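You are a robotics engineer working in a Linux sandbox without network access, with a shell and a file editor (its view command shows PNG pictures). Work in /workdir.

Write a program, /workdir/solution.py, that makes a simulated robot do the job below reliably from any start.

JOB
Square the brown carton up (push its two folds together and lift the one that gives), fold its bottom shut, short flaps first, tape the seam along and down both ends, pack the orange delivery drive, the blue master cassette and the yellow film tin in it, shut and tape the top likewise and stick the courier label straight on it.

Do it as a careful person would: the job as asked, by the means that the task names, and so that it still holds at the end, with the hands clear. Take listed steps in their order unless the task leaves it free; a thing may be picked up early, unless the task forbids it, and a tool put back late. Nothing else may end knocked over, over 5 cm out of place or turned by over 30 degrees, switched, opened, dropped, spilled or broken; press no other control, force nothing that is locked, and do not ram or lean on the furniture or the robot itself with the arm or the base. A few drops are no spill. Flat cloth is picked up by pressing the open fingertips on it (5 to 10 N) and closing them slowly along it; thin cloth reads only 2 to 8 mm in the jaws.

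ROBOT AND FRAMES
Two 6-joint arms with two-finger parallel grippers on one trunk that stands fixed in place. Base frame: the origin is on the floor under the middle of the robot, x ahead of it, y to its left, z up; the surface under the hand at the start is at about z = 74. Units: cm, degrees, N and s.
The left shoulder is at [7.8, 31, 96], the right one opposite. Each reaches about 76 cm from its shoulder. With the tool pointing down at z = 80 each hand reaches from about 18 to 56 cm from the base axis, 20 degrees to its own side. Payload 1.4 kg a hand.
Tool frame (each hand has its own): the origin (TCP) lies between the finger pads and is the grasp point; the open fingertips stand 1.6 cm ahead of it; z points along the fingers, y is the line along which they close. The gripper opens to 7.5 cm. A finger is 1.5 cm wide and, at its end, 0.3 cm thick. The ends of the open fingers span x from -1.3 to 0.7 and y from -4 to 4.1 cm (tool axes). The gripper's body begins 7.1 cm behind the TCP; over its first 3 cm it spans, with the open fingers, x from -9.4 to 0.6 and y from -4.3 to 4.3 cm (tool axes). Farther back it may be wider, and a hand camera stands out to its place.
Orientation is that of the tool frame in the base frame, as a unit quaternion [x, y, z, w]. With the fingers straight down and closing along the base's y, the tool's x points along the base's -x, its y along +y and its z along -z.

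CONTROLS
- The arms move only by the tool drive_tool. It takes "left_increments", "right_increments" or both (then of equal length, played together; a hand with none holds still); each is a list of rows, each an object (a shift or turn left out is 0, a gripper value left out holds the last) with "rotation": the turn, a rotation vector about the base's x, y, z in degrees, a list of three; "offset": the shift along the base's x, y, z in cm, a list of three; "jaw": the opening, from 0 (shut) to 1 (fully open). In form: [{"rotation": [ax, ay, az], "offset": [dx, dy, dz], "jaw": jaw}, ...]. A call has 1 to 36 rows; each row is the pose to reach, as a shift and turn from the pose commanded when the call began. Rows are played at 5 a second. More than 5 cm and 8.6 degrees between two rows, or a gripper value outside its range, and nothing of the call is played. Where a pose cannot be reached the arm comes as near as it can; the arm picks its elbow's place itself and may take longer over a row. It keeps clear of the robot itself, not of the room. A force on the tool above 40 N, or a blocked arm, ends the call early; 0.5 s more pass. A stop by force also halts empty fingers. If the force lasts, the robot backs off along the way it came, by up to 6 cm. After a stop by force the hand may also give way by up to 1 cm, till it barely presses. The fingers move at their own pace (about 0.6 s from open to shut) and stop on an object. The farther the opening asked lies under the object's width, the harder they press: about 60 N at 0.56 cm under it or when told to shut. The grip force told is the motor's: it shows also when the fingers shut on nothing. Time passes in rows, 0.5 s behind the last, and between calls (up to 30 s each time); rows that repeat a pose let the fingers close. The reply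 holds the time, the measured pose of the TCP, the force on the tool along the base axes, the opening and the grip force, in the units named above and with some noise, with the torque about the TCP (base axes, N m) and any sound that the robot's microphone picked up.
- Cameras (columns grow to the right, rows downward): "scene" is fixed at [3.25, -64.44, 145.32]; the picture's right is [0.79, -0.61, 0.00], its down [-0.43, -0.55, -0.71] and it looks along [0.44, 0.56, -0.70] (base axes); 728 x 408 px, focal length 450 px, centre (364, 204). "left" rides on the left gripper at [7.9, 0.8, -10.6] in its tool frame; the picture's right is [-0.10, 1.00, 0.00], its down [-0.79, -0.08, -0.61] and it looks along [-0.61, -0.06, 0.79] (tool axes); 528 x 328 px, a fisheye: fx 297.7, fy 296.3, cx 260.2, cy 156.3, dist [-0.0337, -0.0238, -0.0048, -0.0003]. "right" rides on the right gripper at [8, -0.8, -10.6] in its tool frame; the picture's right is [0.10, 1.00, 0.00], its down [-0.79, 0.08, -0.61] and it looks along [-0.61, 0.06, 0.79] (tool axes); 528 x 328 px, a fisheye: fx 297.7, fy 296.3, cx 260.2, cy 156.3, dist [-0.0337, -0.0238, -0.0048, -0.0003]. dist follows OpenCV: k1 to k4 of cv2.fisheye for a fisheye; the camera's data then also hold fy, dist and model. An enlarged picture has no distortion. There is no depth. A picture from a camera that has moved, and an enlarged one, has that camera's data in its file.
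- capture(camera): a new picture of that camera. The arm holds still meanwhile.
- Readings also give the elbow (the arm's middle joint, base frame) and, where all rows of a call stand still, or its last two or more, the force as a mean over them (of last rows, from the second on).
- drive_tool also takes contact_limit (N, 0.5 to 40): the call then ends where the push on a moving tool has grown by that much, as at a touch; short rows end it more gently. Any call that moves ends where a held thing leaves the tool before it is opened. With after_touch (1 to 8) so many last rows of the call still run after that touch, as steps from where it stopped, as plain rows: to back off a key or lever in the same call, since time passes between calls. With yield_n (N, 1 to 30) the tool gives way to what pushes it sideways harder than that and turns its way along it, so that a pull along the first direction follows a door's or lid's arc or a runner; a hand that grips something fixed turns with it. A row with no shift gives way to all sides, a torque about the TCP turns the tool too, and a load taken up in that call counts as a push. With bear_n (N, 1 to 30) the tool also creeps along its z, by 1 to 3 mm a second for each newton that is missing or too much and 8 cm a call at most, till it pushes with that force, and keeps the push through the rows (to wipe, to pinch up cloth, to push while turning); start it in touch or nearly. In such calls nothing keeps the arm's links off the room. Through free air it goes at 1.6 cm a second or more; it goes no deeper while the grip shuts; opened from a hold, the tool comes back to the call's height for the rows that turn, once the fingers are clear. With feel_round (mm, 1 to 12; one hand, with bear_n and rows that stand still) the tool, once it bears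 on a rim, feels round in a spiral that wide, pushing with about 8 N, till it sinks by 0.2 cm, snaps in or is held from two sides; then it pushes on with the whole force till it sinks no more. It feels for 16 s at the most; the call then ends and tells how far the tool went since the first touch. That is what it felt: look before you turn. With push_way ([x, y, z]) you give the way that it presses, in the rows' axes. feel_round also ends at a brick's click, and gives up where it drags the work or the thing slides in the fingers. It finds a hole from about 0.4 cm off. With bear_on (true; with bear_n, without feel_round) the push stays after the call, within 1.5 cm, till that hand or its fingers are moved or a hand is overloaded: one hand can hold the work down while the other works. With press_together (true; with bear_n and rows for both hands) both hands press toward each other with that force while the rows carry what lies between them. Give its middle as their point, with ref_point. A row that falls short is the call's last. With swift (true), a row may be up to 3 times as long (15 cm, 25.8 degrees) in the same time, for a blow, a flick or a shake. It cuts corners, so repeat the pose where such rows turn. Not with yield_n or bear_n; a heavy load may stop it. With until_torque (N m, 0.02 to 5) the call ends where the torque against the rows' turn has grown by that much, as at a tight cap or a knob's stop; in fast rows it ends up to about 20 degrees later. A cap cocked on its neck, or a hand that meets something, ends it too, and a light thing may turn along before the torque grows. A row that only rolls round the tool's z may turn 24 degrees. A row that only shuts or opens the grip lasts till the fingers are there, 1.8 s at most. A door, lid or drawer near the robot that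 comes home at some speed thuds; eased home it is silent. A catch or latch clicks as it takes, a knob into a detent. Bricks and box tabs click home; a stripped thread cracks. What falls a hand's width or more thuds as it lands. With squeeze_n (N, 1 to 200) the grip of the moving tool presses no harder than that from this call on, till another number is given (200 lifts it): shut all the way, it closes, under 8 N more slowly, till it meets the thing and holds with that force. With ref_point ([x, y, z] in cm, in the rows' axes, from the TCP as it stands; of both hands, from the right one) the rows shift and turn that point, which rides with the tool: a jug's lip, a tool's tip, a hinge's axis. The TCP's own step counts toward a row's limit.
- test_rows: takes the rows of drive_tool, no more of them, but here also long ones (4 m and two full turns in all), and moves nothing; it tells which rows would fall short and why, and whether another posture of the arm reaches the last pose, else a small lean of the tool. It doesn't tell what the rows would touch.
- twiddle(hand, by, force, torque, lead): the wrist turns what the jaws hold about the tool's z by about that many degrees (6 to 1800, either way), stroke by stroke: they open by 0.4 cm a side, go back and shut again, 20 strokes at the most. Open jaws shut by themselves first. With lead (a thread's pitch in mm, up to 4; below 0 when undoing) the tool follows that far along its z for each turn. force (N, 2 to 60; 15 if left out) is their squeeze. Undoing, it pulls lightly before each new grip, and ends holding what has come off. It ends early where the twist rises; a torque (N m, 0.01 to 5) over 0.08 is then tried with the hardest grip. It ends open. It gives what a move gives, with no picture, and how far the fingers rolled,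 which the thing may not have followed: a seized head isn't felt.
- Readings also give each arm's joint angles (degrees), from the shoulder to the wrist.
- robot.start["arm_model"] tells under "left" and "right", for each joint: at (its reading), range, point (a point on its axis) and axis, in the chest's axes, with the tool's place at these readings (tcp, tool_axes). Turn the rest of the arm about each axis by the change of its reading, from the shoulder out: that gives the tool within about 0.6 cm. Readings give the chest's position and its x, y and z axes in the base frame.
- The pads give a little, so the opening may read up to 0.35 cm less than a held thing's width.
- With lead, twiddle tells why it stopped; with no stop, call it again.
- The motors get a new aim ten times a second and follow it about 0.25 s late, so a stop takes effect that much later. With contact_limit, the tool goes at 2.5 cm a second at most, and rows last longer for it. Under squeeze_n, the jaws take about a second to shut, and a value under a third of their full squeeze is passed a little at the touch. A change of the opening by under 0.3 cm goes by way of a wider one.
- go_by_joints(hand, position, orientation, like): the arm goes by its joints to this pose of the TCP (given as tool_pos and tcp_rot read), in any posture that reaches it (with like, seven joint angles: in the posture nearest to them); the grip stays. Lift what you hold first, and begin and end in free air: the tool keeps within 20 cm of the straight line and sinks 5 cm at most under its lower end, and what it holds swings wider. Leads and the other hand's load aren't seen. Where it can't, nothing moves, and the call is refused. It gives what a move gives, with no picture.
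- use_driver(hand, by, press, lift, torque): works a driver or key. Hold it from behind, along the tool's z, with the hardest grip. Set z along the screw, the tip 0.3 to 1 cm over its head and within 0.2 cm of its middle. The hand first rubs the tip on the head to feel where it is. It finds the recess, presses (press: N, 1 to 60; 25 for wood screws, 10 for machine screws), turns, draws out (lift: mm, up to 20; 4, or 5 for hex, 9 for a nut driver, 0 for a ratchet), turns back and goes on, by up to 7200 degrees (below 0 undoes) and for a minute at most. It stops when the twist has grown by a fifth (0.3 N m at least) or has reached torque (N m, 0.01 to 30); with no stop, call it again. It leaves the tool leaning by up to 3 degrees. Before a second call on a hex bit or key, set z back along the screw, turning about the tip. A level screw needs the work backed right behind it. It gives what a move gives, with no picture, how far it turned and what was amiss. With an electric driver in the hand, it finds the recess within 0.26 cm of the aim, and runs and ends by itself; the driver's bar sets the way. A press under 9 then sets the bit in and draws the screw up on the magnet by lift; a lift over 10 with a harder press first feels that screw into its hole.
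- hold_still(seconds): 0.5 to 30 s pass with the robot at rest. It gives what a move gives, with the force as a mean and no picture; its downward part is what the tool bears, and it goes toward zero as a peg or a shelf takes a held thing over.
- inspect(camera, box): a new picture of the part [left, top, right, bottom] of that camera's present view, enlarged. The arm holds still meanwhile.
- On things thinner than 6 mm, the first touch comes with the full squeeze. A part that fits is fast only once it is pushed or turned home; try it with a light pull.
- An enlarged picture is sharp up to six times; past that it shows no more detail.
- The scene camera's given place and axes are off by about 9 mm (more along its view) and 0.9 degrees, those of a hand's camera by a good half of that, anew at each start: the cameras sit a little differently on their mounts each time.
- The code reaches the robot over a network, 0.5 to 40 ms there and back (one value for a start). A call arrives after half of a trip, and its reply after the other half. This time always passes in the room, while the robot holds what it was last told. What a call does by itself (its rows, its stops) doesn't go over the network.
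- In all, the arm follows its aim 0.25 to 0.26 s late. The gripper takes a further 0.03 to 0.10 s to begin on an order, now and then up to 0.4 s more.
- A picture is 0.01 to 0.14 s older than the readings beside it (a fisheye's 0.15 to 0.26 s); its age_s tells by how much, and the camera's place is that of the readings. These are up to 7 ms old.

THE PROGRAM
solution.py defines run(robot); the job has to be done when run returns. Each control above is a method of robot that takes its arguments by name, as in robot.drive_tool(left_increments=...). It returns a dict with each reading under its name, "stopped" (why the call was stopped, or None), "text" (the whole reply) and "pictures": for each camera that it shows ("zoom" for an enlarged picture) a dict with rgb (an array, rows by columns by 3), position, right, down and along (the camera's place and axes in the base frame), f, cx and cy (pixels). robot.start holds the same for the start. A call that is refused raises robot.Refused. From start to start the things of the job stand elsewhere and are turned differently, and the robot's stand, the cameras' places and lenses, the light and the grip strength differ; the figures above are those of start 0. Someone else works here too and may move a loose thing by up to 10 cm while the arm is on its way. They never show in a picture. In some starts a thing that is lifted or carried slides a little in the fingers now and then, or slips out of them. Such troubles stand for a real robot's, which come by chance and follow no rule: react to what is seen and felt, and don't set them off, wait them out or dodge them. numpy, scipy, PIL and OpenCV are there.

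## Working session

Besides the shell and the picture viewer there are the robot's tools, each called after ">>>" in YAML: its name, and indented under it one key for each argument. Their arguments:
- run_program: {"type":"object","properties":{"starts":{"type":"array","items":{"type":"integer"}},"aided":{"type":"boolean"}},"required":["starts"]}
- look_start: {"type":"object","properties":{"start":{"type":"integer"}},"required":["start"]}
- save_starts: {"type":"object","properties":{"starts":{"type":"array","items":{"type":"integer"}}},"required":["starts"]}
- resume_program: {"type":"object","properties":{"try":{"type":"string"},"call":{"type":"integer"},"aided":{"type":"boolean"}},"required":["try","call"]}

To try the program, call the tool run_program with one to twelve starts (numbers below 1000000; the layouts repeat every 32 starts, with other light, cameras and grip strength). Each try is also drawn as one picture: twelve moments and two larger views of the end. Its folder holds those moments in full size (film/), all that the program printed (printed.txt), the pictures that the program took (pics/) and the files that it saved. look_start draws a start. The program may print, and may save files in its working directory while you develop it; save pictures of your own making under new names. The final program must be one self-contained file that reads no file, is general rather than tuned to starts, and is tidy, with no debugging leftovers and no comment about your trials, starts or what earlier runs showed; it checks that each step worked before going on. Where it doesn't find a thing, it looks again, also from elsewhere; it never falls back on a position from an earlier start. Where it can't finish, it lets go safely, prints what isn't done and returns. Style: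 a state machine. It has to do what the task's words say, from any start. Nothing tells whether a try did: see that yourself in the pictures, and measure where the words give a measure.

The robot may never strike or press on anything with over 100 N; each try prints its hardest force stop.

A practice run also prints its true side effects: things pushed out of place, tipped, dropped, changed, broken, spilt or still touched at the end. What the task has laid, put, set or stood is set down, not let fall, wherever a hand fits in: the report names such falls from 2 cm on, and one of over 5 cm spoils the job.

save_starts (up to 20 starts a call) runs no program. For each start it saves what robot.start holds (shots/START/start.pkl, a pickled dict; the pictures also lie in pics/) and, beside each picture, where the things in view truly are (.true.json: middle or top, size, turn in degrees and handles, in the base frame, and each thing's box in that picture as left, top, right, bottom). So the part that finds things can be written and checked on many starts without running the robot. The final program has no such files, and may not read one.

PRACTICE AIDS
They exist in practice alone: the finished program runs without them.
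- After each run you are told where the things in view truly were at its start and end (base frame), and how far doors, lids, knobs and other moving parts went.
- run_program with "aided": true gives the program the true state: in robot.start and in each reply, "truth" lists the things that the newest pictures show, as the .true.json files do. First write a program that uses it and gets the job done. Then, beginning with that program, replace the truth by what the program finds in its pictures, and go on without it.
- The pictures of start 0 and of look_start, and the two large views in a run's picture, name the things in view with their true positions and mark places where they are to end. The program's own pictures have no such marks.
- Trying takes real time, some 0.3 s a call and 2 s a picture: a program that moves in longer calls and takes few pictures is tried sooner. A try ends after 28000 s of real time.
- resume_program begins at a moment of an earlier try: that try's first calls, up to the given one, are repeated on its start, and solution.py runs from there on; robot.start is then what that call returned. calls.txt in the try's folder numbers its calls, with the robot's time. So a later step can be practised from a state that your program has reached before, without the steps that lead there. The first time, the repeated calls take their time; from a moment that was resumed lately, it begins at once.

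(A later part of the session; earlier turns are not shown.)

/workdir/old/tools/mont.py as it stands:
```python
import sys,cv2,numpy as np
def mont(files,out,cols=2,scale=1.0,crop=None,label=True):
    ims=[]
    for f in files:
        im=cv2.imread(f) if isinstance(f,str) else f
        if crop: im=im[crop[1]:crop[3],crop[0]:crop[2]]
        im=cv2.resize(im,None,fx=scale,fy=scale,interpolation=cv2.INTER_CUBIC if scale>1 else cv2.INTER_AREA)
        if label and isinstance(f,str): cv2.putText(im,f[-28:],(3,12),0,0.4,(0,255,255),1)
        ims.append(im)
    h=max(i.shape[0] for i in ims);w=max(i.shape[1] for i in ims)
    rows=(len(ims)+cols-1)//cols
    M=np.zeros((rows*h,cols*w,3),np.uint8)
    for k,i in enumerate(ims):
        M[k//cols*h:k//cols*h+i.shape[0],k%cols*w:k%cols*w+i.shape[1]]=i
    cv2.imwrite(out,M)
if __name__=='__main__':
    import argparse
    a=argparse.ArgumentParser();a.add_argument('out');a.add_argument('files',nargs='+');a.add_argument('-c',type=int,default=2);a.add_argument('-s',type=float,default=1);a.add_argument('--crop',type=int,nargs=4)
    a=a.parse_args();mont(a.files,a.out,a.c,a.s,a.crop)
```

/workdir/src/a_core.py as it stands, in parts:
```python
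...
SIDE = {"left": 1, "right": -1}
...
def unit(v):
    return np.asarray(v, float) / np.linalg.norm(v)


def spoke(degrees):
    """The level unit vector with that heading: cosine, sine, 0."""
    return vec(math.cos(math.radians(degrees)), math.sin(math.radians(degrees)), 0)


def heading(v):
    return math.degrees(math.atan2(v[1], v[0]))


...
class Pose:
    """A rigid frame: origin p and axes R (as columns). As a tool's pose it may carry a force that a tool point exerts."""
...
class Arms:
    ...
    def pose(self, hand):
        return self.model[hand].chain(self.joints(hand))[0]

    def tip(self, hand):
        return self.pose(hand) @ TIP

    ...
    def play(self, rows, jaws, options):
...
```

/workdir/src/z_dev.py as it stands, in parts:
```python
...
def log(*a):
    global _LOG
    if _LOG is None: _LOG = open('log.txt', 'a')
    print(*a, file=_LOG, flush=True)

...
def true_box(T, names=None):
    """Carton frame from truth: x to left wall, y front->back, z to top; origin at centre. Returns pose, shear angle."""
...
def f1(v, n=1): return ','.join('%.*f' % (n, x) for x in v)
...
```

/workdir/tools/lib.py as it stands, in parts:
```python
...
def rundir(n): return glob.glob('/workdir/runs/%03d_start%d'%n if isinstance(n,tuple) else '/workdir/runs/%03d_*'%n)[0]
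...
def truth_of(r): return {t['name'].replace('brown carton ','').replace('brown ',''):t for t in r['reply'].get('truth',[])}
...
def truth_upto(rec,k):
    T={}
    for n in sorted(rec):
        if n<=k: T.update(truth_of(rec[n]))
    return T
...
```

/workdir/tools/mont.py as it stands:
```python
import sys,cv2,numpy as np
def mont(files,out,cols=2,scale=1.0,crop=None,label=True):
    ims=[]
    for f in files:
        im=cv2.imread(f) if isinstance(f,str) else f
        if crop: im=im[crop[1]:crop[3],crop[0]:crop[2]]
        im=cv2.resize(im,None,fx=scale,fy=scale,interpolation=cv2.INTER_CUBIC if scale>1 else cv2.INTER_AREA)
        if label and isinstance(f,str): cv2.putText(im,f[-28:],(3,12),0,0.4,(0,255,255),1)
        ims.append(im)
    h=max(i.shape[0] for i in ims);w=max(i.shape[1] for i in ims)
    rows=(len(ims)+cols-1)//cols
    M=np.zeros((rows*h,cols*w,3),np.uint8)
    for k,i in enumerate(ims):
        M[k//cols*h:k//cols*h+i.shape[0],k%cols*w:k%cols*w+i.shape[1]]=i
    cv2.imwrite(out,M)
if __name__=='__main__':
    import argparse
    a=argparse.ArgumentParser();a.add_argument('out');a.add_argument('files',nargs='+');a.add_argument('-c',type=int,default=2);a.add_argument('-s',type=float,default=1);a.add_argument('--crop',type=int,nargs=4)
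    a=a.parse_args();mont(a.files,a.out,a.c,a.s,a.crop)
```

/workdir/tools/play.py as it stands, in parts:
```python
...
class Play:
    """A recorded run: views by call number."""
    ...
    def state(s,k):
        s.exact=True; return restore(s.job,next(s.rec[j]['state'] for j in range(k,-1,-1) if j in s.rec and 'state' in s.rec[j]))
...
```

```bash
cd /workdir
cat > tmp/g.py <<'E'
exec(open('/workdir/tools/play.py').read())
import re
def pops(run,st):
    P=Play(run,st); L=open(rundir((run,st))+'/log.txt').read()
    a=int(re.findall(r'#(\d+) t\d+ == lay_out',L)[-1]); P.state(a); print('start',st)
    for k in range(a+1,a+22):
        r=P.rec.get(k)
        if not r or r['name']!='drive_tool': continue
        A=P.A; A.reading=y=r['reply']; T=truth_upto(P.rec,k)
        try: B,th=true_box(T,set(truth_of(r)))
        except Exception: continue
        d=spoke(180-th); l=B@(10*X-6.5*d); rr=B@(-10*X+6.5*d); u=unit(l-rr); e=B.R[:,2]; D=Pose(l,np.array([e,u,np.cross(e,u)]).T)
        lift=math.degrees(math.asin(-u[2]))
        if lift<8: continue
        s=''
        for h,o in (('left',l),('right',rr)):
            z=D.R.T@A.pose(h).R[:,2]; s+=' %s %s t%.0f F%s'%(h[0],f1(D.R.T@(A.tip(h)-o)),heading((-z[2],-SIDE[h]*z[1])),f1(D.R.T@np.array(y[h+'_force']),0))
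        print('#%d lift%.0f th%.1f'%(k,lift,th),s)
        if th>10: break
for st in (4,9,10,1,6,7): pops(68,st)
E
python3 tmp/g.py
```

```text
start 4
#106 lift20 th2.0  l -1.3,-0.0,-0.4 t19 F-1,1,6 r -0.7,-0.3,-0.1 t0 F-4,-11,-2
#107 lift21 th2.0  l -1.3,-0.1,-0.4 t20 F0,3,10 r -0.7,-0.1,-0.2 t0 F-1,-13,-1
#108 lift21 th2.0  l -1.3,-0.2,-0.4 t20 F1,5,10 r -0.7,-0.0,-0.1 t1 F-2,-15,-0
#109 lift20 th2.0  l -1.4,-0.2,-0.4 t20 F0,6,11 r -0.7,0.0,-0.1 t0 F-1,-17,-0
#110 lift20 th2.0  l -1.5,-0.2,-0.4 t20 F2,7,8 r -0.6,0.1,-0.1 t1 F-0,-18,-0
#111 lift20 th2.0  l -1.4,-0.3,-0.5 t20 F0,6,11 r -0.7,0.1,-0.1 t1 F-1,-19,-1
#112 lift23 th60.8  l -1.4,-0.1,-0.5 t18 F-0,8,12 r -0.7,-0.2,-0.1 t11 F-0,-12,7
start 9
#107 lift20 th2.0  l -0.2,-0.3,-0.2 t20 F-0,3,8 r -0.4,-0.3,-0.5 t0 F-4,-10,-2
#108 lift20 th2.0  l -0.3,-0.3,-0.2 t20 F-0,2,7 r -0.4,-0.2,-0.4 t0 F1,-12,-0
#109 lift20 th2.0  l -0.3,-0.3,-0.2 t20 F0,4,9 r -0.4,-0.1,-0.4 t0 F1,-14,1
#110 lift20 th2.0  l -0.3,-0.4,-0.2 t20 F0,4,9 r -0.4,-0.0,-0.4 t0 F-1,-16,-0
#111 lift20 th2.0  l -0.3,-0.4,-0.3 t20 F-1,6,10 r -0.3,0.1,-0.4 t1 F1,-17,-0
#112 lift20 th2.0  l -0.3,-0.4,-0.3 t20 F0,8,12 r -0.4,0.1,-0.4 t1 F0,-20,-0
#113 lift20 th2.0  l -0.3,-0.5,-0.3 t20 F-1,8,15 r -0.4,0.2,-0.4 t1 F-1,-21,-1
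#114 lift25 th66.4  l -0.3,-0.2,-0.4 t16 F-0,6,12 r -0.3,-0.2,-0.5 t16 F-0,-15,9
start 10
#133 lift21 th2.0  l -0.3,-0.0,-0.4 t19 F0,3,8 r -0.7,0.4,-0.0 t0 F-4,-9,-1
#134 lift21 th2.0  l -0.3,-0.1,-0.4 t20 F-0,5,10 r -0.7,0.5,0.0 t0 F1,-12,-0
#135 lift21 th2.0  l -0.4,-0.1,-0.4 t20 F-2,6,12 r -0.7,0.6,0.0 t1 F0,-14,-1
#136 lift21 th2.0  l -0.3,-0.1,-0.4 t20 F1,6,11 r -0.8,0.6,-0.0 t1 F1,-15,1
#137 lift21 th2.0  l -0.4,-0.1,-0.4 t20 F-0,8,15 r -0.7,0.7,0.0 t1 F-0,-16,-0
#138 lift21 th2.0  l -0.3,-0.1,-0.4 t20 F-1,7,14 r -0.7,0.8,0.1 t1 F1,-20,-1
#139 lift24 th64.4  l -0.4,-0.0,-0.6 t16 F-1,8,14 r -0.7,0.4,0.0 t15 F1,-12,9
start 1
#193 lift20 th2.0  l 0.8,-0.3,-0.7 t20 F1,1,4 r 0.2,0.4,-0.3 t-0 F-0,-9,-0
#194 lift20 th2.0  l 0.7,-0.4,-0.7 t20 F2,4,6 r 0.3,0.5,-0.2 t0 F-2,-14,-1
#195 lift20 th2.0  l 0.7,-0.4,-0.7 t20 F-0,4,10 r 0.3,0.6,-0.2 t0 F-1,-14,-1
#196 lift20 th2.0  l 0.7,-0.4,-0.7 t20 F-1,5,10 r 0.2,0.7,-0.3 t1 F-2,-16,-1
#197 lift20 th2.0  l 0.8,-0.4,-0.7 t20 F1,8,10 r 0.2,0.7,-0.3 t1 F4,-17,0
#198 lift20 th2.0  l 0.8,-0.5,-0.7 t20 F-1,7,12 r 0.2,0.8,-0.3 t1 F-1,-21,0
#199 lift20 th2.0  l 0.8,-0.5,-0.7 t20 F-1,7,12 r 0.2,0.9,-0.2 t1 F-1,-23,-1
#200 lift20 th2.0  l 0.7,-0.5,-0.7 t20 F-2,7,12 r 0.3,0.8,-0.3 t1 F4,-21,1
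#201 lift20 th2.0  l 0.7,-0.5,-0.7 t20 F1,11,17 r 0.2,1.0,-0.3 t1 F2,-25,1
start 6
#154 lift21 th2.0  l -0.5,0.0,-0.4 t19 F0,2,5 r -1.7,0.5,0.4 t1 F-0,-9,0
#155 lift20 th2.0  l -0.5,-0.0,-0.3 t19 F1,3,7 r -1.6,0.7,0.4 t2 F-1,-10,0
#156 lift21 th2.0  l -0.5,-0.1,-0.3 t19 F2,4,8 r -1.7,0.8,0.4 t2 F1,-13,-0
#157 lift20 th2.0  l -0.5,-0.1,-0.3 t20 F1,4,10 r -1.6,0.8,0.4 t2 F-1,-16,-2
#158 lift20 th2.0  l -0.5,-0.1,-0.3 t20 F1,6,10 r -1.6,0.9,0.4 t2 F-2,-18,-1
#159 lift21 th2.0  l -0.6,-0.1,-0.4 t19 F-1,6,9 r -1.6,1.0,0.4 t3 F-2,-20,-1
#160 lift21 th2.0  l -0.6,-0.2,-0.4 t19 F1,7,12 r -1.5,1.1,0.4 t3 F-2,-21,-1
#161 lift21 th2.0  l -0.6,-0.2,-0.4 t19 F2,10,13 r -1.5,1.2,0.4 t3 F-3,-24,-1
#162 lift20 th2.0  l -0.6,-0.2,-0.4 t20 F2,9,14 r -1.4,1.3,0.5 t3 F-3,-25,-2
start 7
#175 lift21 th2.0  l -1.2,-0.2,-0.7 t19 F-0,1,6 r -1.4,0.4,0.2 t1 F-2,-10,-1
#176 lift21 th2.0  l -1.2,-0.2,-0.7 t19 F-1,3,9 r -1.4,0.5,0.2 t1 F-3,-13,-2
#177 lift20 th2.0  l -1.2,-0.2,-0.7 t20 F-3,5,11 r -1.4,0.5,0.3 t1 F-2,-14,-1
#178 lift20 th2.0  l -1.2,-0.3,-0.8 t20 F-1,5,11 r -1.4,0.6,0.3 t1 F-2,-17,-1
#179 lift20 th2.0  l -1.3,-0.3,-0.8 t20 F-1,6,11 r -1.4,0.7,0.3 t1 F-5,-19,-2
#180 lift21 th2.0  l -1.2,-0.3,-0.8 t20 F1,8,13 r -1.3,0.8,0.3 t2 F-4,-21,-2
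#181 lift21 th2.0  l -1.2,-0.3,-0.8 t20 F-1,8,15 r -1.3,0.9,0.3 t2 F1,-21,-0
#182 lift21 th2.0  l -1.3,-0.4,-0.8 t20 F1,9,14 r -1.3,0.9,0.3 t2 F1,-22,0
#183 lift21 th2.0  l -1.2,-0.4,-0.8 t20 F-0,10,16 r -1.2,1.0,0.3 t2 F-2,-26,-1
```

```bash
cd /workdir && grep "==" runs/068_start9/log.txt | cut -c1-40; ls runs/068_start9/my | tr '\n' ' ' | cut -c1-1500
```

```text
#53 t58 == survey  box 49.0,-10.9,74.6 y
#53 t58 == plan  box 49.0,-10.9,74.6 y-2
#84 t95 == clear  box 49.0,-10.9,74.6 y-
#101 t114 == lay_out  box 42.6,-7.5,74.6
#123 t144 == square_up L[9.9,17.0,-11.1]
#136 t171 == stand_up L[12.9,10.6,8.5] F
#148 t190 == short_flaps L[12.9,11.9,8.1
#170 t230 == long_flaps L[-5.0,0.6,-0.4]
#192 t258 == take_gun L[-5.0,0.6,-0.4] F
#254 t344 == lay_gun_down  box 38.2,3.0,
005_left.png 006_right.png 008_scene.png 012_left.png 013_right.png 017_left.png 018_right.png 022_left.png 023_right.png 027_left.png 028_right.png 032_left.png 033_right.png 037_left.png 038_right.png 041_right.png 044_left.png 047_left.png 050_left.png 053_left.png 057_left.png 064_left.png 067_left.png 074_left.png 077_left.png 084_left.png 088_left.png 089_right.png 091_scene.png 098_left.png 099_right.png 101_scene.png 120_left.png 121_right.png 123_scene.png 133_left.png 134_right.png 136_scene.png 145_left.png 146_right.png 148_scene.png 159_left.png 160_right.png 162_scene.png 173_right.png 176_right.png 185_right.png 188_right.png 194_left.png 198_left.png 244_left.png 245_right.png 247_scene.png 251_left.png 252_right.png 254_scene.png 260_left.png 261_right.png 263_scene.png 274_left.png 275_right.png 277_scene.png 281_left.png 282_right.png 284_scene.png 295_left.png 296_right.png 298_scene.png 302_left.png 303_right.png 305_scene.png 316_left.png 317_right.png 319_scene.png 323_left.png 324_right.png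 326_scene.png 337_left.png 338_right.png 340_scene.png 344_left.png 345_right.png 347_scene.png 356_left.png 357_right.png 359_scene.png 370_left.png 371_right.png 373_scene.png 377_left.png 378_right.png 380_scene.png 391_left.png 392_right.png 394_scene.png 398_left.png 399_right.png 401_scene.png 412_left.png 413_right.png 415_scene.png 419_left.png 420_right.png 422_scene.png 433_left.png 434_right.png 436_scene.png 440_left.png 441_right.png 443_scene.png 444_s
```

```bash
cd /workdir && d=runs/068_start9/my; python3 tools/mont.py tmp/a.png $d/120_left.png $d/121_right.png $d/133_left.png $d/245_right.png -c 2 -s 1.4
```

```text
(no output)
```

View /workdir/tmp/a.png

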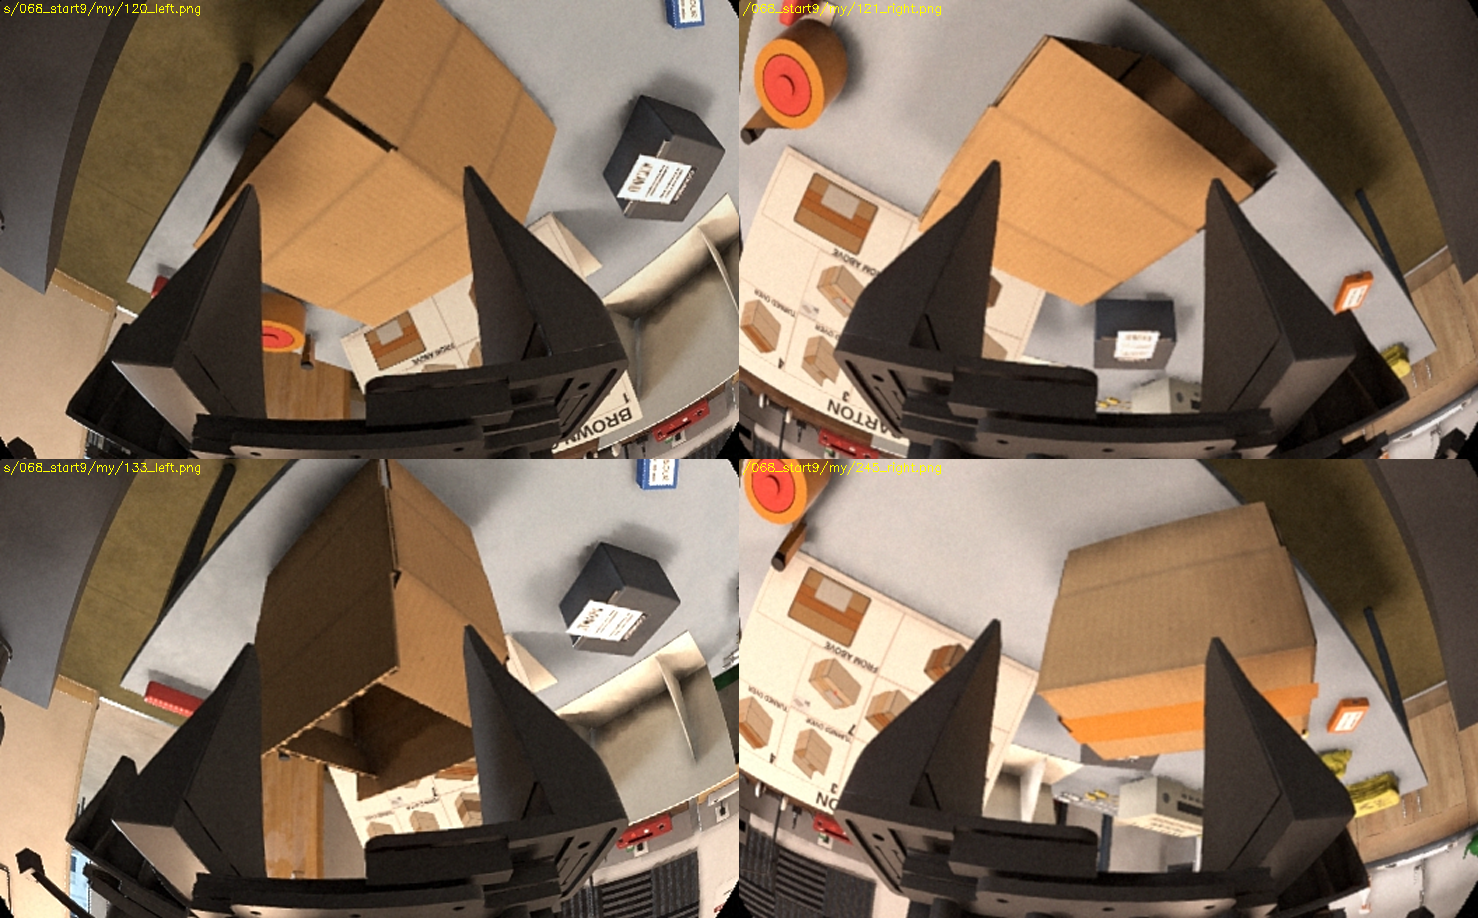

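```bash
cd /workdir && python3 - <<'E'
import json,glob
seen=set()
for f in sorted(glob.glob('shots/[0-9]/pics/*.true.json')):
    d=json.load(open(f)); d=d if isinstance(d,list) else d.get('things',d)
    for t in d:
        if ('wall' in t['name'] or t['name'] in('brown carton','brown carton inside') or 'left bottom' in t['name']) and t['name'] not in seen:
            seen.add(t['name']); print(f[6],{k:v for k,v in t.items() if k!='box'})
E
sed -n 1,200p tools/replica.py | grep -n -i -E "wall|friction|hinge|connect" | cut -c1-260
```

```text
0 {'name': 'brown carton', 'centre': [39.5, -16.2, 74.2], 'size': [20.0, 9.6, 0.4], 'yaw': -121.0, 'tilt': 0, 'foot_top_z': [74.0, 74.3]}
0 {'name': 'brown carton inside', 'top': [35.9, -14.0, 80.8], 'size': [18.8, 11.8], 'yaw': -121.0}
0 {'name': 'brown carton left wall', 'centre': [41.3, -13.2, 74.8], 'moves': 'turns', 'axis': [-0.86, 0.52, 0.0], 'pivot': [38.0, -18.8, 74.8], 'now': 2.0, 'shut_open': [90.0, 0.0]}
0 {'name': 'brown carton back wall', 'centre': [32.8, -27.3, 75.0], 'moves': 'turns', 'axis': [-0.86, 0.52, 0.0], 'pivot': [27.7, -35.9, 74.8], 'now': 178.0, 'shut_open': [90.0, 0.0]}
0 {'name': 'brown carton left bottom flap', 'centre': [34.7, -9.2, 74.8], 'handles': [[31.5, -9.7, 74.9]], 'moves': 'turns', 'axis': [-0.52, -0.86, 0.03], 'pivot': [37.5, -10.9, 74.8], 'now': 0.0, 'shut_open': [90.0, 0.0]}
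0 {'name': 'brown carton right wall', 'centre': [31.0, -30.4, 74.4], 'moves': 'turns', 'axis': [-0.86, 0.52, 0.0], 'pivot': [34.4, -24.8, 74.3], 'now': 2.0, 'shut_open': [90.0, 0.0]}
27:                body+='<body gravcomp="1"><inertial pos="%s" mass="%g" diaginertia=".001 .001 .001"/><joint name="%s%d" pos="%s" axis="%s" armature="%g" damping="%g" frictionloss="%g" range="%s"/>%s'%(S((p[k]+p[min(k+1,5)])/200),1 if k<3 else .4,h,k,S(p[k]/
32:                body+='<body gravcomp="1"><inertial pos="0 0 -.04" mass=".08" diaginertia="1e-4 1e-4 1e-4"/><joint name="%sf%s" type="slide" axis="0 %d 0" range="0 .0375" armature="2" damping="150"/>'%(h,nm,sg)+''.join('<geom type="mesh" mesh="f%s%d" %s pri
37:        den='density="%g" rgba=".8 .55 .3 1" friction="%g"'%(P['mass']/(2*33*22.5*.35e-6),P['mut']); s.cre=[]
38:        def hinge(n,ax,l,rg=''):
40:        def wall(n,l):   # wall along local -x from its hinge, outside is -y
41:            hz=4.8 if l==20 else 4.45; t=box((-l/2,-.175,0),(l/2,.175,hz),den+' name="%s wall"'%n)
43:                f='%s %s flap'%(n,e); t+='<body name="%s" pos="%s">'%(f,S(vec(-l/2,-.175,sg*hz)/100))+hinge(f,'%d 0 0'%-sg,l)+box((0,0,sg*3.32),(l/2-P.get('slot',.3),.175,3.32),den.replace('.55 .3','.62 .35' if sg>0 else '.45 .3')+' name="%s"'%f)+'</body>'
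45:        body+='<body name="carton" pos="%s" quat="%s"><freejoint name="carton"/>'%(S(vec(c[0],c[1],74.36)/100+R@X*.1),Q(R))+wall('front',20)
46:        body+='<body>'+hinge('left wall','0 0 -1',18,'range=".035 3.1"')+'<body pos="-.13 0 0" euler="0 0 3.14159265">'+wall('left',13)+'</body><body pos="-.13 0 0">'+hinge('back wall','0 0 1',9)+'<body pos="-.2 0 0" euler="0 0 3.14159265">'+wall('back',20)
47:        body+='<body pos="-.2 0 0">'+hinge('right wall','0 0 -1',9)+wall('right',13)+'</body></body>'
48:        eq+='<joint joint1="left wall" joint2="right wall" solimp=".999 .9999 .001"/><joint joint1="left wall" joint2="back wall" solimp=".999 .9999 .001"/>'
51:            t=T[n]; hh=np.array(t['size'])/2; e='name="%s" mass=".08" rgba=".2 .4 1 1" friction=".3"'%n
53:        g=lay['gun']; e=lambda n,m:'name="gun_%s" mass="%g" rgba="1 .2 .2 1" friction=".5"'%(n,m)
54:        body+='<body name="red tape gun" pos="%s" quat="%s"><freejoint/>'%(S(vec(g[0],g[1],76.9)/100),Q(turn(Z,g[2])))+box((-9.35,-1.7,0),(6,1,1.6),e('handle',.08))+cyl((3.4,.85,-2.4),(3.4,.85,2.5),5.4,e('roll',.2))+cyl((14.1,-5,-2.5),(14.1,-5,2.5),1.25,e('
56:        world=box((tx+45,ty+80,72),(45,80,2),'name="table" rgba=".7 .7 .7 1" friction="%g"'%P['mut'])+box((1,0,82),(13,40,2.5),'name="stand" contype="0" conaffinity="7" rgba=".2 .2 .2 1"')
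63:        for w in('left','back','right'): s.d.joint(w+' wall').qpos=0.035; m.qpos_spring[m.joint(w+' wall').qposadr[0]]=0.035
72:        for n,a in [(w+' wall',th) for w in('left','back','right')]+list(flaps.items()):
101:            a=math.degrees(d.joint(n).qpos[0]); T.append(dict(name=n,centre=d.geom(n).xpos*100,pivot=d.joint(n).xanchor*100,now=180-a if n=='back wall' else a))
102:        R=d.geom('front wall').xmat.reshape(3,3); T.append(dict(name='carton',centre=d.geom('front wall').xpos*100,yaw=heading(-R[:,0])))
```

```bash
cd /workdir && cat > tmp/g.py <<'E'
exec(open('/workdir/tools/play.py').read())
import re
def pops(run,st):
    P=Play(run,st); L=open(rundir((run,st))+'/log.txt').read()
    for a in map(int,re.findall(r'#(\d+) t\d+ == lay_out',L)):
      P.state(a); s='st%d #%d:'%(st,a)
      for k in range(a+1,a+19):
        r=P.rec.get(k)
        if not r or r['name']!='drive_tool': continue
        A=P.A; A.reading=y=r['reply']; T=truth_upto(P.rec,k)
        try: B,th=true_box(T,set(truth_of(r)))
        except Exception: continue
        d=spoke(180-th); l=B@(10*X-6.5*d); rr=B@(-10*X+6.5*d)
        if A.tip('left')[2]>76: continue
        if th>10: s+=' POP'; break
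        s+=' %.2f/%.1f'%(l[2]-74,A.tip('left')[2]-74)+('(r %.2f/%.1f)'%(rr[2]-74,A.tip('right')[2]-74) if rr[2]<76 else '')
        if y['stopped']: s+=' STOP'; break
      print(s)
for st in (4,9,10,1,6,7): pops(68,st)
E
python3 tmp/g.py
```

```text
st4 #100: 0.41/0.0(r 0.80/0.4) 0.40/0.0(r 0.80/0.6) 0.41/0.1 0.41/0.1 0.42/0.1 0.42/0.1 0.42/0.1 0.39/0.1 0.42/0.1 POP
st9 #101: 0.41/0.2(r 0.80/0.3) 0.40/0.3(r 0.80/0.4) 0.41/0.3 0.40/0.3 0.40/0.3 0.40/0.3 0.41/0.3 0.41/0.3 0.40/0.3 0.38/0.3 POP
st10 #127: 0.40/-0.0(r 0.81/0.6) 0.40/0.0(r 0.81/0.7) 0.39/-0.0 0.36/0.0 0.36/0.0 0.37/0.0 0.37/0.0 0.40/0.0 0.36/0.0 POP
st1 #118: 0.40/-0.3(r 0.80/0.0) 0.40/-0.2(r 0.80/0.3) STOP
st1 #142: 0.40/-0.2(r 0.80/0.0) 0.66/-0.2(r 0.66/0.1) 0.72/-0.1 0.73/-0.2 0.70/-0.2 0.67/-0.1 0.68/-0.1 0.68/-0.2 0.67/-0.2 0.65/-0.2 0.66/-0.1 0.67/-0.1
st1 #187: 0.40/-0.2(r 0.80/0.0) 0.40/-0.2(r 0.80/0.1) 0.37/-0.1 0.39/-0.2 0.39/-0.1 0.39/-0.2 0.37/-0.1 0.37/-0.1 0.37/-0.1 0.38/-0.1 0.37/-0.1 0.36/-0.1
st6 #81: 0.40/0.1(r 0.81/0.5) 0.40/0.1(r 0.81/0.6) 0.48/0.1 0.37/0.1 0.38/0.1 0.38/0.1 0.40/0.1 0.36/0.1 0.35/0.1 0.35/0.1 0.40/0.1(r 0.81/12.5) STOP
st6 #114: 0.40/0.1(r 0.81/0.6) 0.49/0.1(r 0.76/0.7) 0.39/0.1 0.40/0.1 0.37/0.1 0.35/0.1 0.36/0.1 0.37/0.1 0.37/0.1 0.38/0.1 0.36/0.1 0.40/0.1(r 0.81/12.7) STOP
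st6 #148: 0.40/0.1(r 0.81/0.8) 0.49/0.1(r 0.76/0.8) 0.38/0.1 0.41/0.1 0.39/0.1 0.38/0.1 0.39/0.1 0.39/0.1 0.38/0.1 0.38/0.1 0.37/0.1 0.38/0.1
st7 #101: 0.41/0.2(r 0.79/1.2) STOP
st7 #124: 0.41/-0.3(r 0.79/0.8) 0.41/-0.2(r 0.80/0.9) 0.40/-0.2 0.38/-0.2 0.39/-0.2 0.38/-0.2 0.39/-0.2 0.37/-0.2 0.40/-0.2 0.41/-0.2 0.38/-0.2 0.36/-0.2
st7 #169: 0.41/-0.2(r 0.79/0.6) 0.41/-0.2(r 0.80/0.7) 0.40/-0.2 0.38/-0.2 0.38/-0.2 0.36/-0.2 0.40/-0.2 0.36/-0.2 0.37/-0.2 0.37/-0.2 0.37/-0.2 0.37/-0.2
```

```bash
cd /workdir && cat tools/lib.py | cut -c1-220; ls tools exp | tr '\n' ' '; sed -n 1,22p tools/replica.py | cut -c1-330; cat tools/rrun.py exp/r1.py | cut -c1-260
```

```text
import glob as _g
for _f in sorted(_g.glob('/workdir/src/*.py')): exec(compile(open(_f).read(),_f,'exec'))
import json
def load_start(n):
    d=pickle.load(open(f'/workdir/shots/{n}/start.pkl','rb')); T={}
    for c in ['scene','left','right']:
        for t in json.load(open(f'/workdir/shots/{n}/pics/000_{c}.true.json'))['things']: T[t['name'].replace('brown carton ','').replace('brown ','')]=t
    return d,T
def rundir(n): return glob.glob('/workdir/runs/%03d_start%d'%n if isinstance(n,tuple) else '/workdir/runs/%03d_*'%n)[0]
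def load_rec(n): return {r['n']:r for r in pickle.load(open(rundir(n)+'/rec.pkl','rb'))}
def load_pic(n,k,rec=None):
    r=(rec or load_rec(n))[k]; p=dict(next(iter(r['reply']['pictures'].values())))
    p['rgb']=cv2.imread(glob.glob(rundir(n)+'/my/%03d_*.png'%k)[0])[:,:,::-1].copy(); return p
def truth_of(r): return {t['name'].replace('brown carton ','').replace('brown ',''):t for t in r['reply'].get('truth',[])}
_d,_=load_start(0)
MODEL={h:ArmModel(_d['arm_model'][h],Pose(_d['chest position'])) for h in HANDS}
def ortho(V,frame,xr,yr,ppc,grid=1):
    xs=np.arange(xr[0],xr[1],1/ppc); ys=np.arange(yr[0],yr[1],1/ppc)
    g=np.stack([*np.meshgrid(xs,ys),np.zeros((len(ys),len(xs)))],-1)
    im=V.sample(frame@g)[:,:,::-1].copy(); ov=im.copy()
    if grid:
        for x in range(int(math.ceil(xr[0]/grid))*grid,int(xr[1])+1,grid):
            k=int((x-xr[0])*ppc); cv2.line(ov,(k,0),(k,9999),(0,255,0),1); cv2.putText(im,str(x),(k,10),0,.33,(255,255,0))
        for y in range(int(math.ceil(yr[0]/grid))*grid,int(yr[1])+1,grid):
            k=int((y-yr[0])*ppc); cv2.line(ov,(0,k),(9999,k),(0,255,0),1); cv2.putText(im,str(y),(0,k),0,.33,(255,255,0))
    return cv2.addWeighted(im,.8,ov,.2,0)
import sys; sys.path.insert(0,'/workdir/tools')
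from mont import mont
def tool_of(y,h): return Pose(y[h+'_tool_pos'],Rotation.from_quat(y[h+'_tcp_rot']).as_matrix())
TIP=vec(-.3,0,1.6)
def feas(h,P,seed=None,floor=74.5):
    M=MODEL[h]; q,miss=M.solve(P,4.0)
    if miss>0.5: return None,'ik'
    _,pts,_=M.chain(q)
    balls=[(P@vec(8.7,0,-11.6),2.0),(P@vec(-4.4,0,-14),3.2),(P@vec(-4.4,0,-19),3.5),(pts[3],4.5),(pts[4],4)]+[(P@vec(x,y,-8),.5) for x in(1,-10) for y in(-4.5,4.5)]
    for p,r in balls:
        if p[2]-r<floor: return None,'table'
    if body_gap(M,q)<0: return None,'body'
    return q,''

def body_gap(M,q):
    P,pts,_=M.chain(q); g=[]
    for p,r in ((P@vec(8.7,0,-11.6),4.1),(pts[3],7.3),(pts[4],7.3),(P@vec(-4.4,0,-18),5.5),(P@vec(-4.4,0,-8),6.7)):
        g.append(np.hypot(max(p[0]-14.2,0),max(p[2]-84.5,0))-r); g.append(np.linalg.norm(np.r_[(p-pts[0])[:2],max(0,p[2]-96)])-5-r)
    return min(g)

def ik(h,p,R):
    """vectorised closed form; p (...,3), R (...,3,3) -> joints (...,6), room (deg), W, J4 point"""
    M=MODEL[h]; W=p+R@vec(-4.39,0,-16.62); b=M.points[0]; d=W-b
    q1=np.arctan2(d[...,1],d[...,0]); f=np.stack([np.cos(q1),np.sin(q1),0*q1],-1); l=np.stack([-np.sin(q1),np.cos(q1),0*q1],-1)
    z=R[...,2]; dot=lambda a,b:(a*b).sum(-1)
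    q5=np.arcsin(np.clip(-dot(z,l),-1,1)); pit=np.arctan2(-z[...,2],dot(z,f)); e=f*np.cos(pit)[...,None]-Z*np.sin(pit)[...,None]
    x0=-f*np.sin(pit)[...,None]-Z*np.cos(pit)[...,None]; q6=np.arctan2(dot(np.cross(x0,R[...,0]),z),dot(x0,R[...,0]))
    J4=W-7.4*e; r=dot(J4-b,f)-2.0; hh=J4[...,2]-95.99; a,c=26.4,math.hypot(24.5,6); D=np.hypot(r,hh)
    cs=(D*D-a*a-c*c)/(2*a*c); bend=np.arccos(np.clip(cs,-1,1)); q2=np.arctan2(r,hh)-np.arctan2(c*np.sin(bend),a+c*np.cos(bend)); q3=bend+math.atan2(6,24.5)
    q=np.degrees(np.stack([q1,q2,q3,pit-q2-q3+math.pi/2,q5+math.pi/2,q6],-1))
    rooms=np.minimum(q-M.low,M.high-q); rooms[...,2]=np.minimum(rooms[...,2],(a+c-0.5-D)*5)
    return q,rooms,W,J4
def room(h,P):
    q,rooms,W,J4=ik(h,P.p,P.R); b=MODEL[h].points[0]; g=[]
    for p,r in ((P@vec(8.7,0,-11.6),4.1),(J4,7.3),(W,7.3),(P@vec(-4.4,0,-8),6.7)):
        g.append(np.hypot(max(p[0]-14.2,0),max(p[2]-84.5,0))-r); g.append(np.linalg.norm(np.r_[(p-b)[:2],max(0,p[2]-96)])-5-r)
    v=list(rooms)+[5*min(g)]; k=int(np.argmin(v)); return v[k],'123456B'[k]
def ikf(h,p,R,loads):
    """closed-form joints plus commanded joints under loads [(force,point offset from p)]; rooms of both"""
    M=MODEL[h]; q,rooms,W,J4=ik(h,p,R); a=np.radians(q); f=np.stack([np.cos(a[...,0]),np.sin(a[...,0]),0*a[...,0]],-1); l=np.cross(Z,f)
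    S=M.points[0]*vec(1,1,0)+96*Z+2*f; E=S+26.4*(f*np.sin(a[...,1:2])+Z*np.cos(a[...,1:2])); e=(W-J4)/7.4
    ax=[Z+0*f,l,l,l,np.cross(l,e),R[...,2]+0*f]; pt=[S-2*f,S,E,J4,W,W]
    dq=np.stack([sum((np.cross(ax[k],p+o-pt[k])*F).sum(-1) for F,o in loads) for k in range(6)],-1)/M.STIFFNESS
    return q,np.minimum(rooms,np.minimum(q+dq-M.low,M.high-q-dq)),W,dq
def truth_upto(rec,k):
    T={}
    for n in sorted(rec):
        if n<=k: T.update(truth_of(rec[n]))
    return T
def draw(s,parts,txt=''):
    V=s.view; im=V.rgb[:,:,::-1].copy(); m,_=silhouette(V,parts,s.camera(s.shift)); im[V.seen==0]//=2
    cv2.drawContours(im,cv2.findContours(m,cv2.RETR_LIST,cv2.CHAIN_APPROX_NONE)[0],-1,(0,255,0),1); cv2.putText(im,txt,(2,12),0,.45,(0,255,255)); return im
exp: a1.py a2.py p1.py p2.py r1.py r2.py r3.py r4.py s1.py tp.py v1.py x.py  tools: build.py ed.py kin.py last.sh layouts.json lib.py logs.sh mont.py plan.py play.py replica.py rrun.py """My own rough MuJoCo stand-in for the robot, built from measurements. SI inside."""
exec(open('/workdir/tools/lib.py').read())
import mujoco
def S(v): return ' '.join('%.6g'%x for x in np.ravel(v))
def Q(R): return S(Rotation.from_matrix(R).as_quat(scalar_first=True))
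def box(c,h,extra=''): return '<geom type="box" pos="%s" size="%s" %s/>'%(S(np.array(c)/100),S(np.array(h)/100),extra)
def cyl(a,b,r,extra='',t='cylinder'): return '<geom type="%s" fromto="%s" size="%g" %s/>'%(t,S(np.r_[a,b]/100),r/100,extra)
LAY=json.load(open('/workdir/tools/layouts.json'))
class Replica:
    class Refused(Exception): pass
    def __init__(s,start,seed=0,err=1.0,**P):
        rng=s.rng=np.random.default_rng(seed*100+start); U=lambda a,b:(a+b)/2+min(err,1)*rng.uniform(-1,1)*(b-a)/2
        s.P=P=dict(dict(mu=U(0.9,1.4),tor=U(0.0005,0.0015),fr=U(0.7,1.6),crease=U(0.85,1.2),mass=0.07,mut=U(0.35,0.5)),**P)
        d,T=load_start(start); lay=LAY[str(start)]; s.T0=T; s.lay=lay
        s.M={h:ArmModel(d['arm_model'][h],Pose(d['chest position'])) for h in HANDS}
        meshes='';body='';act='';eq='';ex=''
        for sg,nm in((1,'p'),(-1,'n')):
            th=lambda z:min(0.5+(1.38-z)*0.3,2.0)
            for k,prof in enumerate(([(0.65,1.38),(-1.3,1.38),(-4.6,-3.7),(0.8,-3.7)],[(0.8,-3.7),(-4.6,-3.7),(-10,-6),(-10,-7.1),(1.0,-7.1)])):
                meshes+='<mesh name="f%s%d" vertex="%s"/>'%(nm,k,S(np.array([(x,sg*y,z) for x,z in prof for y in(0,th(z))])/100))
        for h in HANDS:
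            M=s.M[h]; p=M.points; bit=2 if h=='left' else 4; cc='contype="%d" conaffinity="%d" rgba=".35 .35 .4 1" '%(bit,7-bit); n=lambda t:cc+'name="%s_%s"'%(h,t)
# rrun.py exp.py start[:seed[:err]] ... [-q] [k=v]
import sys; exec(open('/workdir/tools/replica.py').read())
os.chdir('/workdir/tmp'); quiet='-q' in sys.argv; PAR={a.split('=')[0]:float(a.split('=')[1]) for a in sys.argv if '=' in a and a[0]!='-'}; OPT={a[1:].split('=')[0]:a.split('=')[1] for a in sys.argv if '=' in a and a[0]=='-'}
OUT=[]
def log(*a): OUT.append(' '.join(str(x) for x in a))
def snap(s,c,cm=22,az=-150,el=25):
    if not quiet: s._r.view(c,az,el,span=cm*1.2)
RESUME=None; REPLICA=True
exec(compile(open('/workdir/'+sys.argv[1]).read(),sys.argv[1],'exec'))
def one(a):
    OUT.clear(); v=a.split(':'); R=Replica(int(v[0]),int(v[1]) if len(v)>1 else 0,float(v[2]) if len(v)>2 else float(len(v)>1),**PAR)
    s=Spy(R)
    try: main(s)
    except Exception as e:
        import traceback; log('!',repr(e),['%s:%d'%(f.name,f.lineno) for f in traceback.extract_tb(sys.exc_info()[2])[3:]])
    if R.frames: mont(R.frames,'/workdir/tmp/a.png',cols=min(4,len(R.frames)))
    return '\n'.join(['== %s %s'%(a,' '.join('%s %.3g'%kv for kv in R.P.items()))]+OUT) if not quiet else a+' '+' ; '.join(l.strip() for l in OUT if l.startswith('!') or 'stopped' in l or ('-h' in sys.argv and 'HIT' in l) or 'ROOM' in l)
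import multiprocessing as mp
with mp.Pool(2) as p:
    for o in p.imap(one,[a for a in sys.argv[2:] if a[0].isdigit()]): print(o,flush=True)
def main(s):
    job=Job(s); E=job.eyes; R=s._r; lay=R.lay; m=R.m
    def measure(thing,hands=None): thing.values=true_values(s.T,s.fresh,thing)
    def survey(*a):
        for t in all_things(job): measure(t)
        E.front=lay['table'][0]
    sh=R.T0.get('yellow t-shirt',{}).get('centre',[lay['table'][0]+26,56.3])
    def bare(p): return np.min([p[...,0]-lay['table'][0],lay['table'][0]+41-p[...,0],np.maximum(sh[1]-10-p[...,1],sh[0]-14-p[...,0])],0)
    E.measure,E.survey,E.bare_table=measure,survey,bare
    trace_moves(job,OPT.get('t','').split(','))
    def drag(item,way):
        b=m.body(TRUE_NAME[item.name]); R.d.qpos[m.jnt_qposadr[b.jntadr[0]]:][:2]=way[-1][:2]/100; s.hold_still(seconds=.1); measure(item)
    job.drag=drag
    tape=job.tape
    def square_up():
        c=job.carton; R.put(c.frame@Pose(.4*Z,turn(X,90))@Pose(6.5*spoke(132)),48); s.hold_still(seconds=.1); measure(c); E.locate(c); return job.stand_up
    job.square_up=square_up
    def taped():
        for w in('left','right','front','back'):
            j=w+(' top flap' if job.carton.floored else ' bottom flap')
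            if w in('front','back'): m.joint(j).range[:]=(1.555,1.575)
        q=R.d.joint('left wall').qpos[0]; m.joint('left wall').range[:]=(q-.01,q+.01)
        return tape()
    job.tape=taped
    def until(job,name):
        if name=='plan': log('  flat',f1(job.flat_place.p[:2]),'tape',f1(job.tape_place.p[:2]),'%.0f'%heading(job.tape_place.R[:,0]),'pack',f1(job.pack_place.p[:2]),'%.0f'%heading(job.pack_place.R[:,0]))
        if name=='clear': log('  ',[f1(t.values[:2],0) for t in job.items])
        if name=='pack':
            B,_=true_box(s.T); log('  ',[f1(B.inv()@s.T[TRUE_NAME[t.name]]['centre'])+' t%.0f'%s.T[TRUE_NAME[t.name]]['tilt'] for t in job.items if t not in job.unpacked])
        if name in OPT.get('v','').split(','): snap(s,true_box(s.T)[0].p,25)
        return name==OPT.get('u')
    drive(job,job.survey,until); log('! done t%.0f n%d'%(job.arms.reading['t'],s.n))
```

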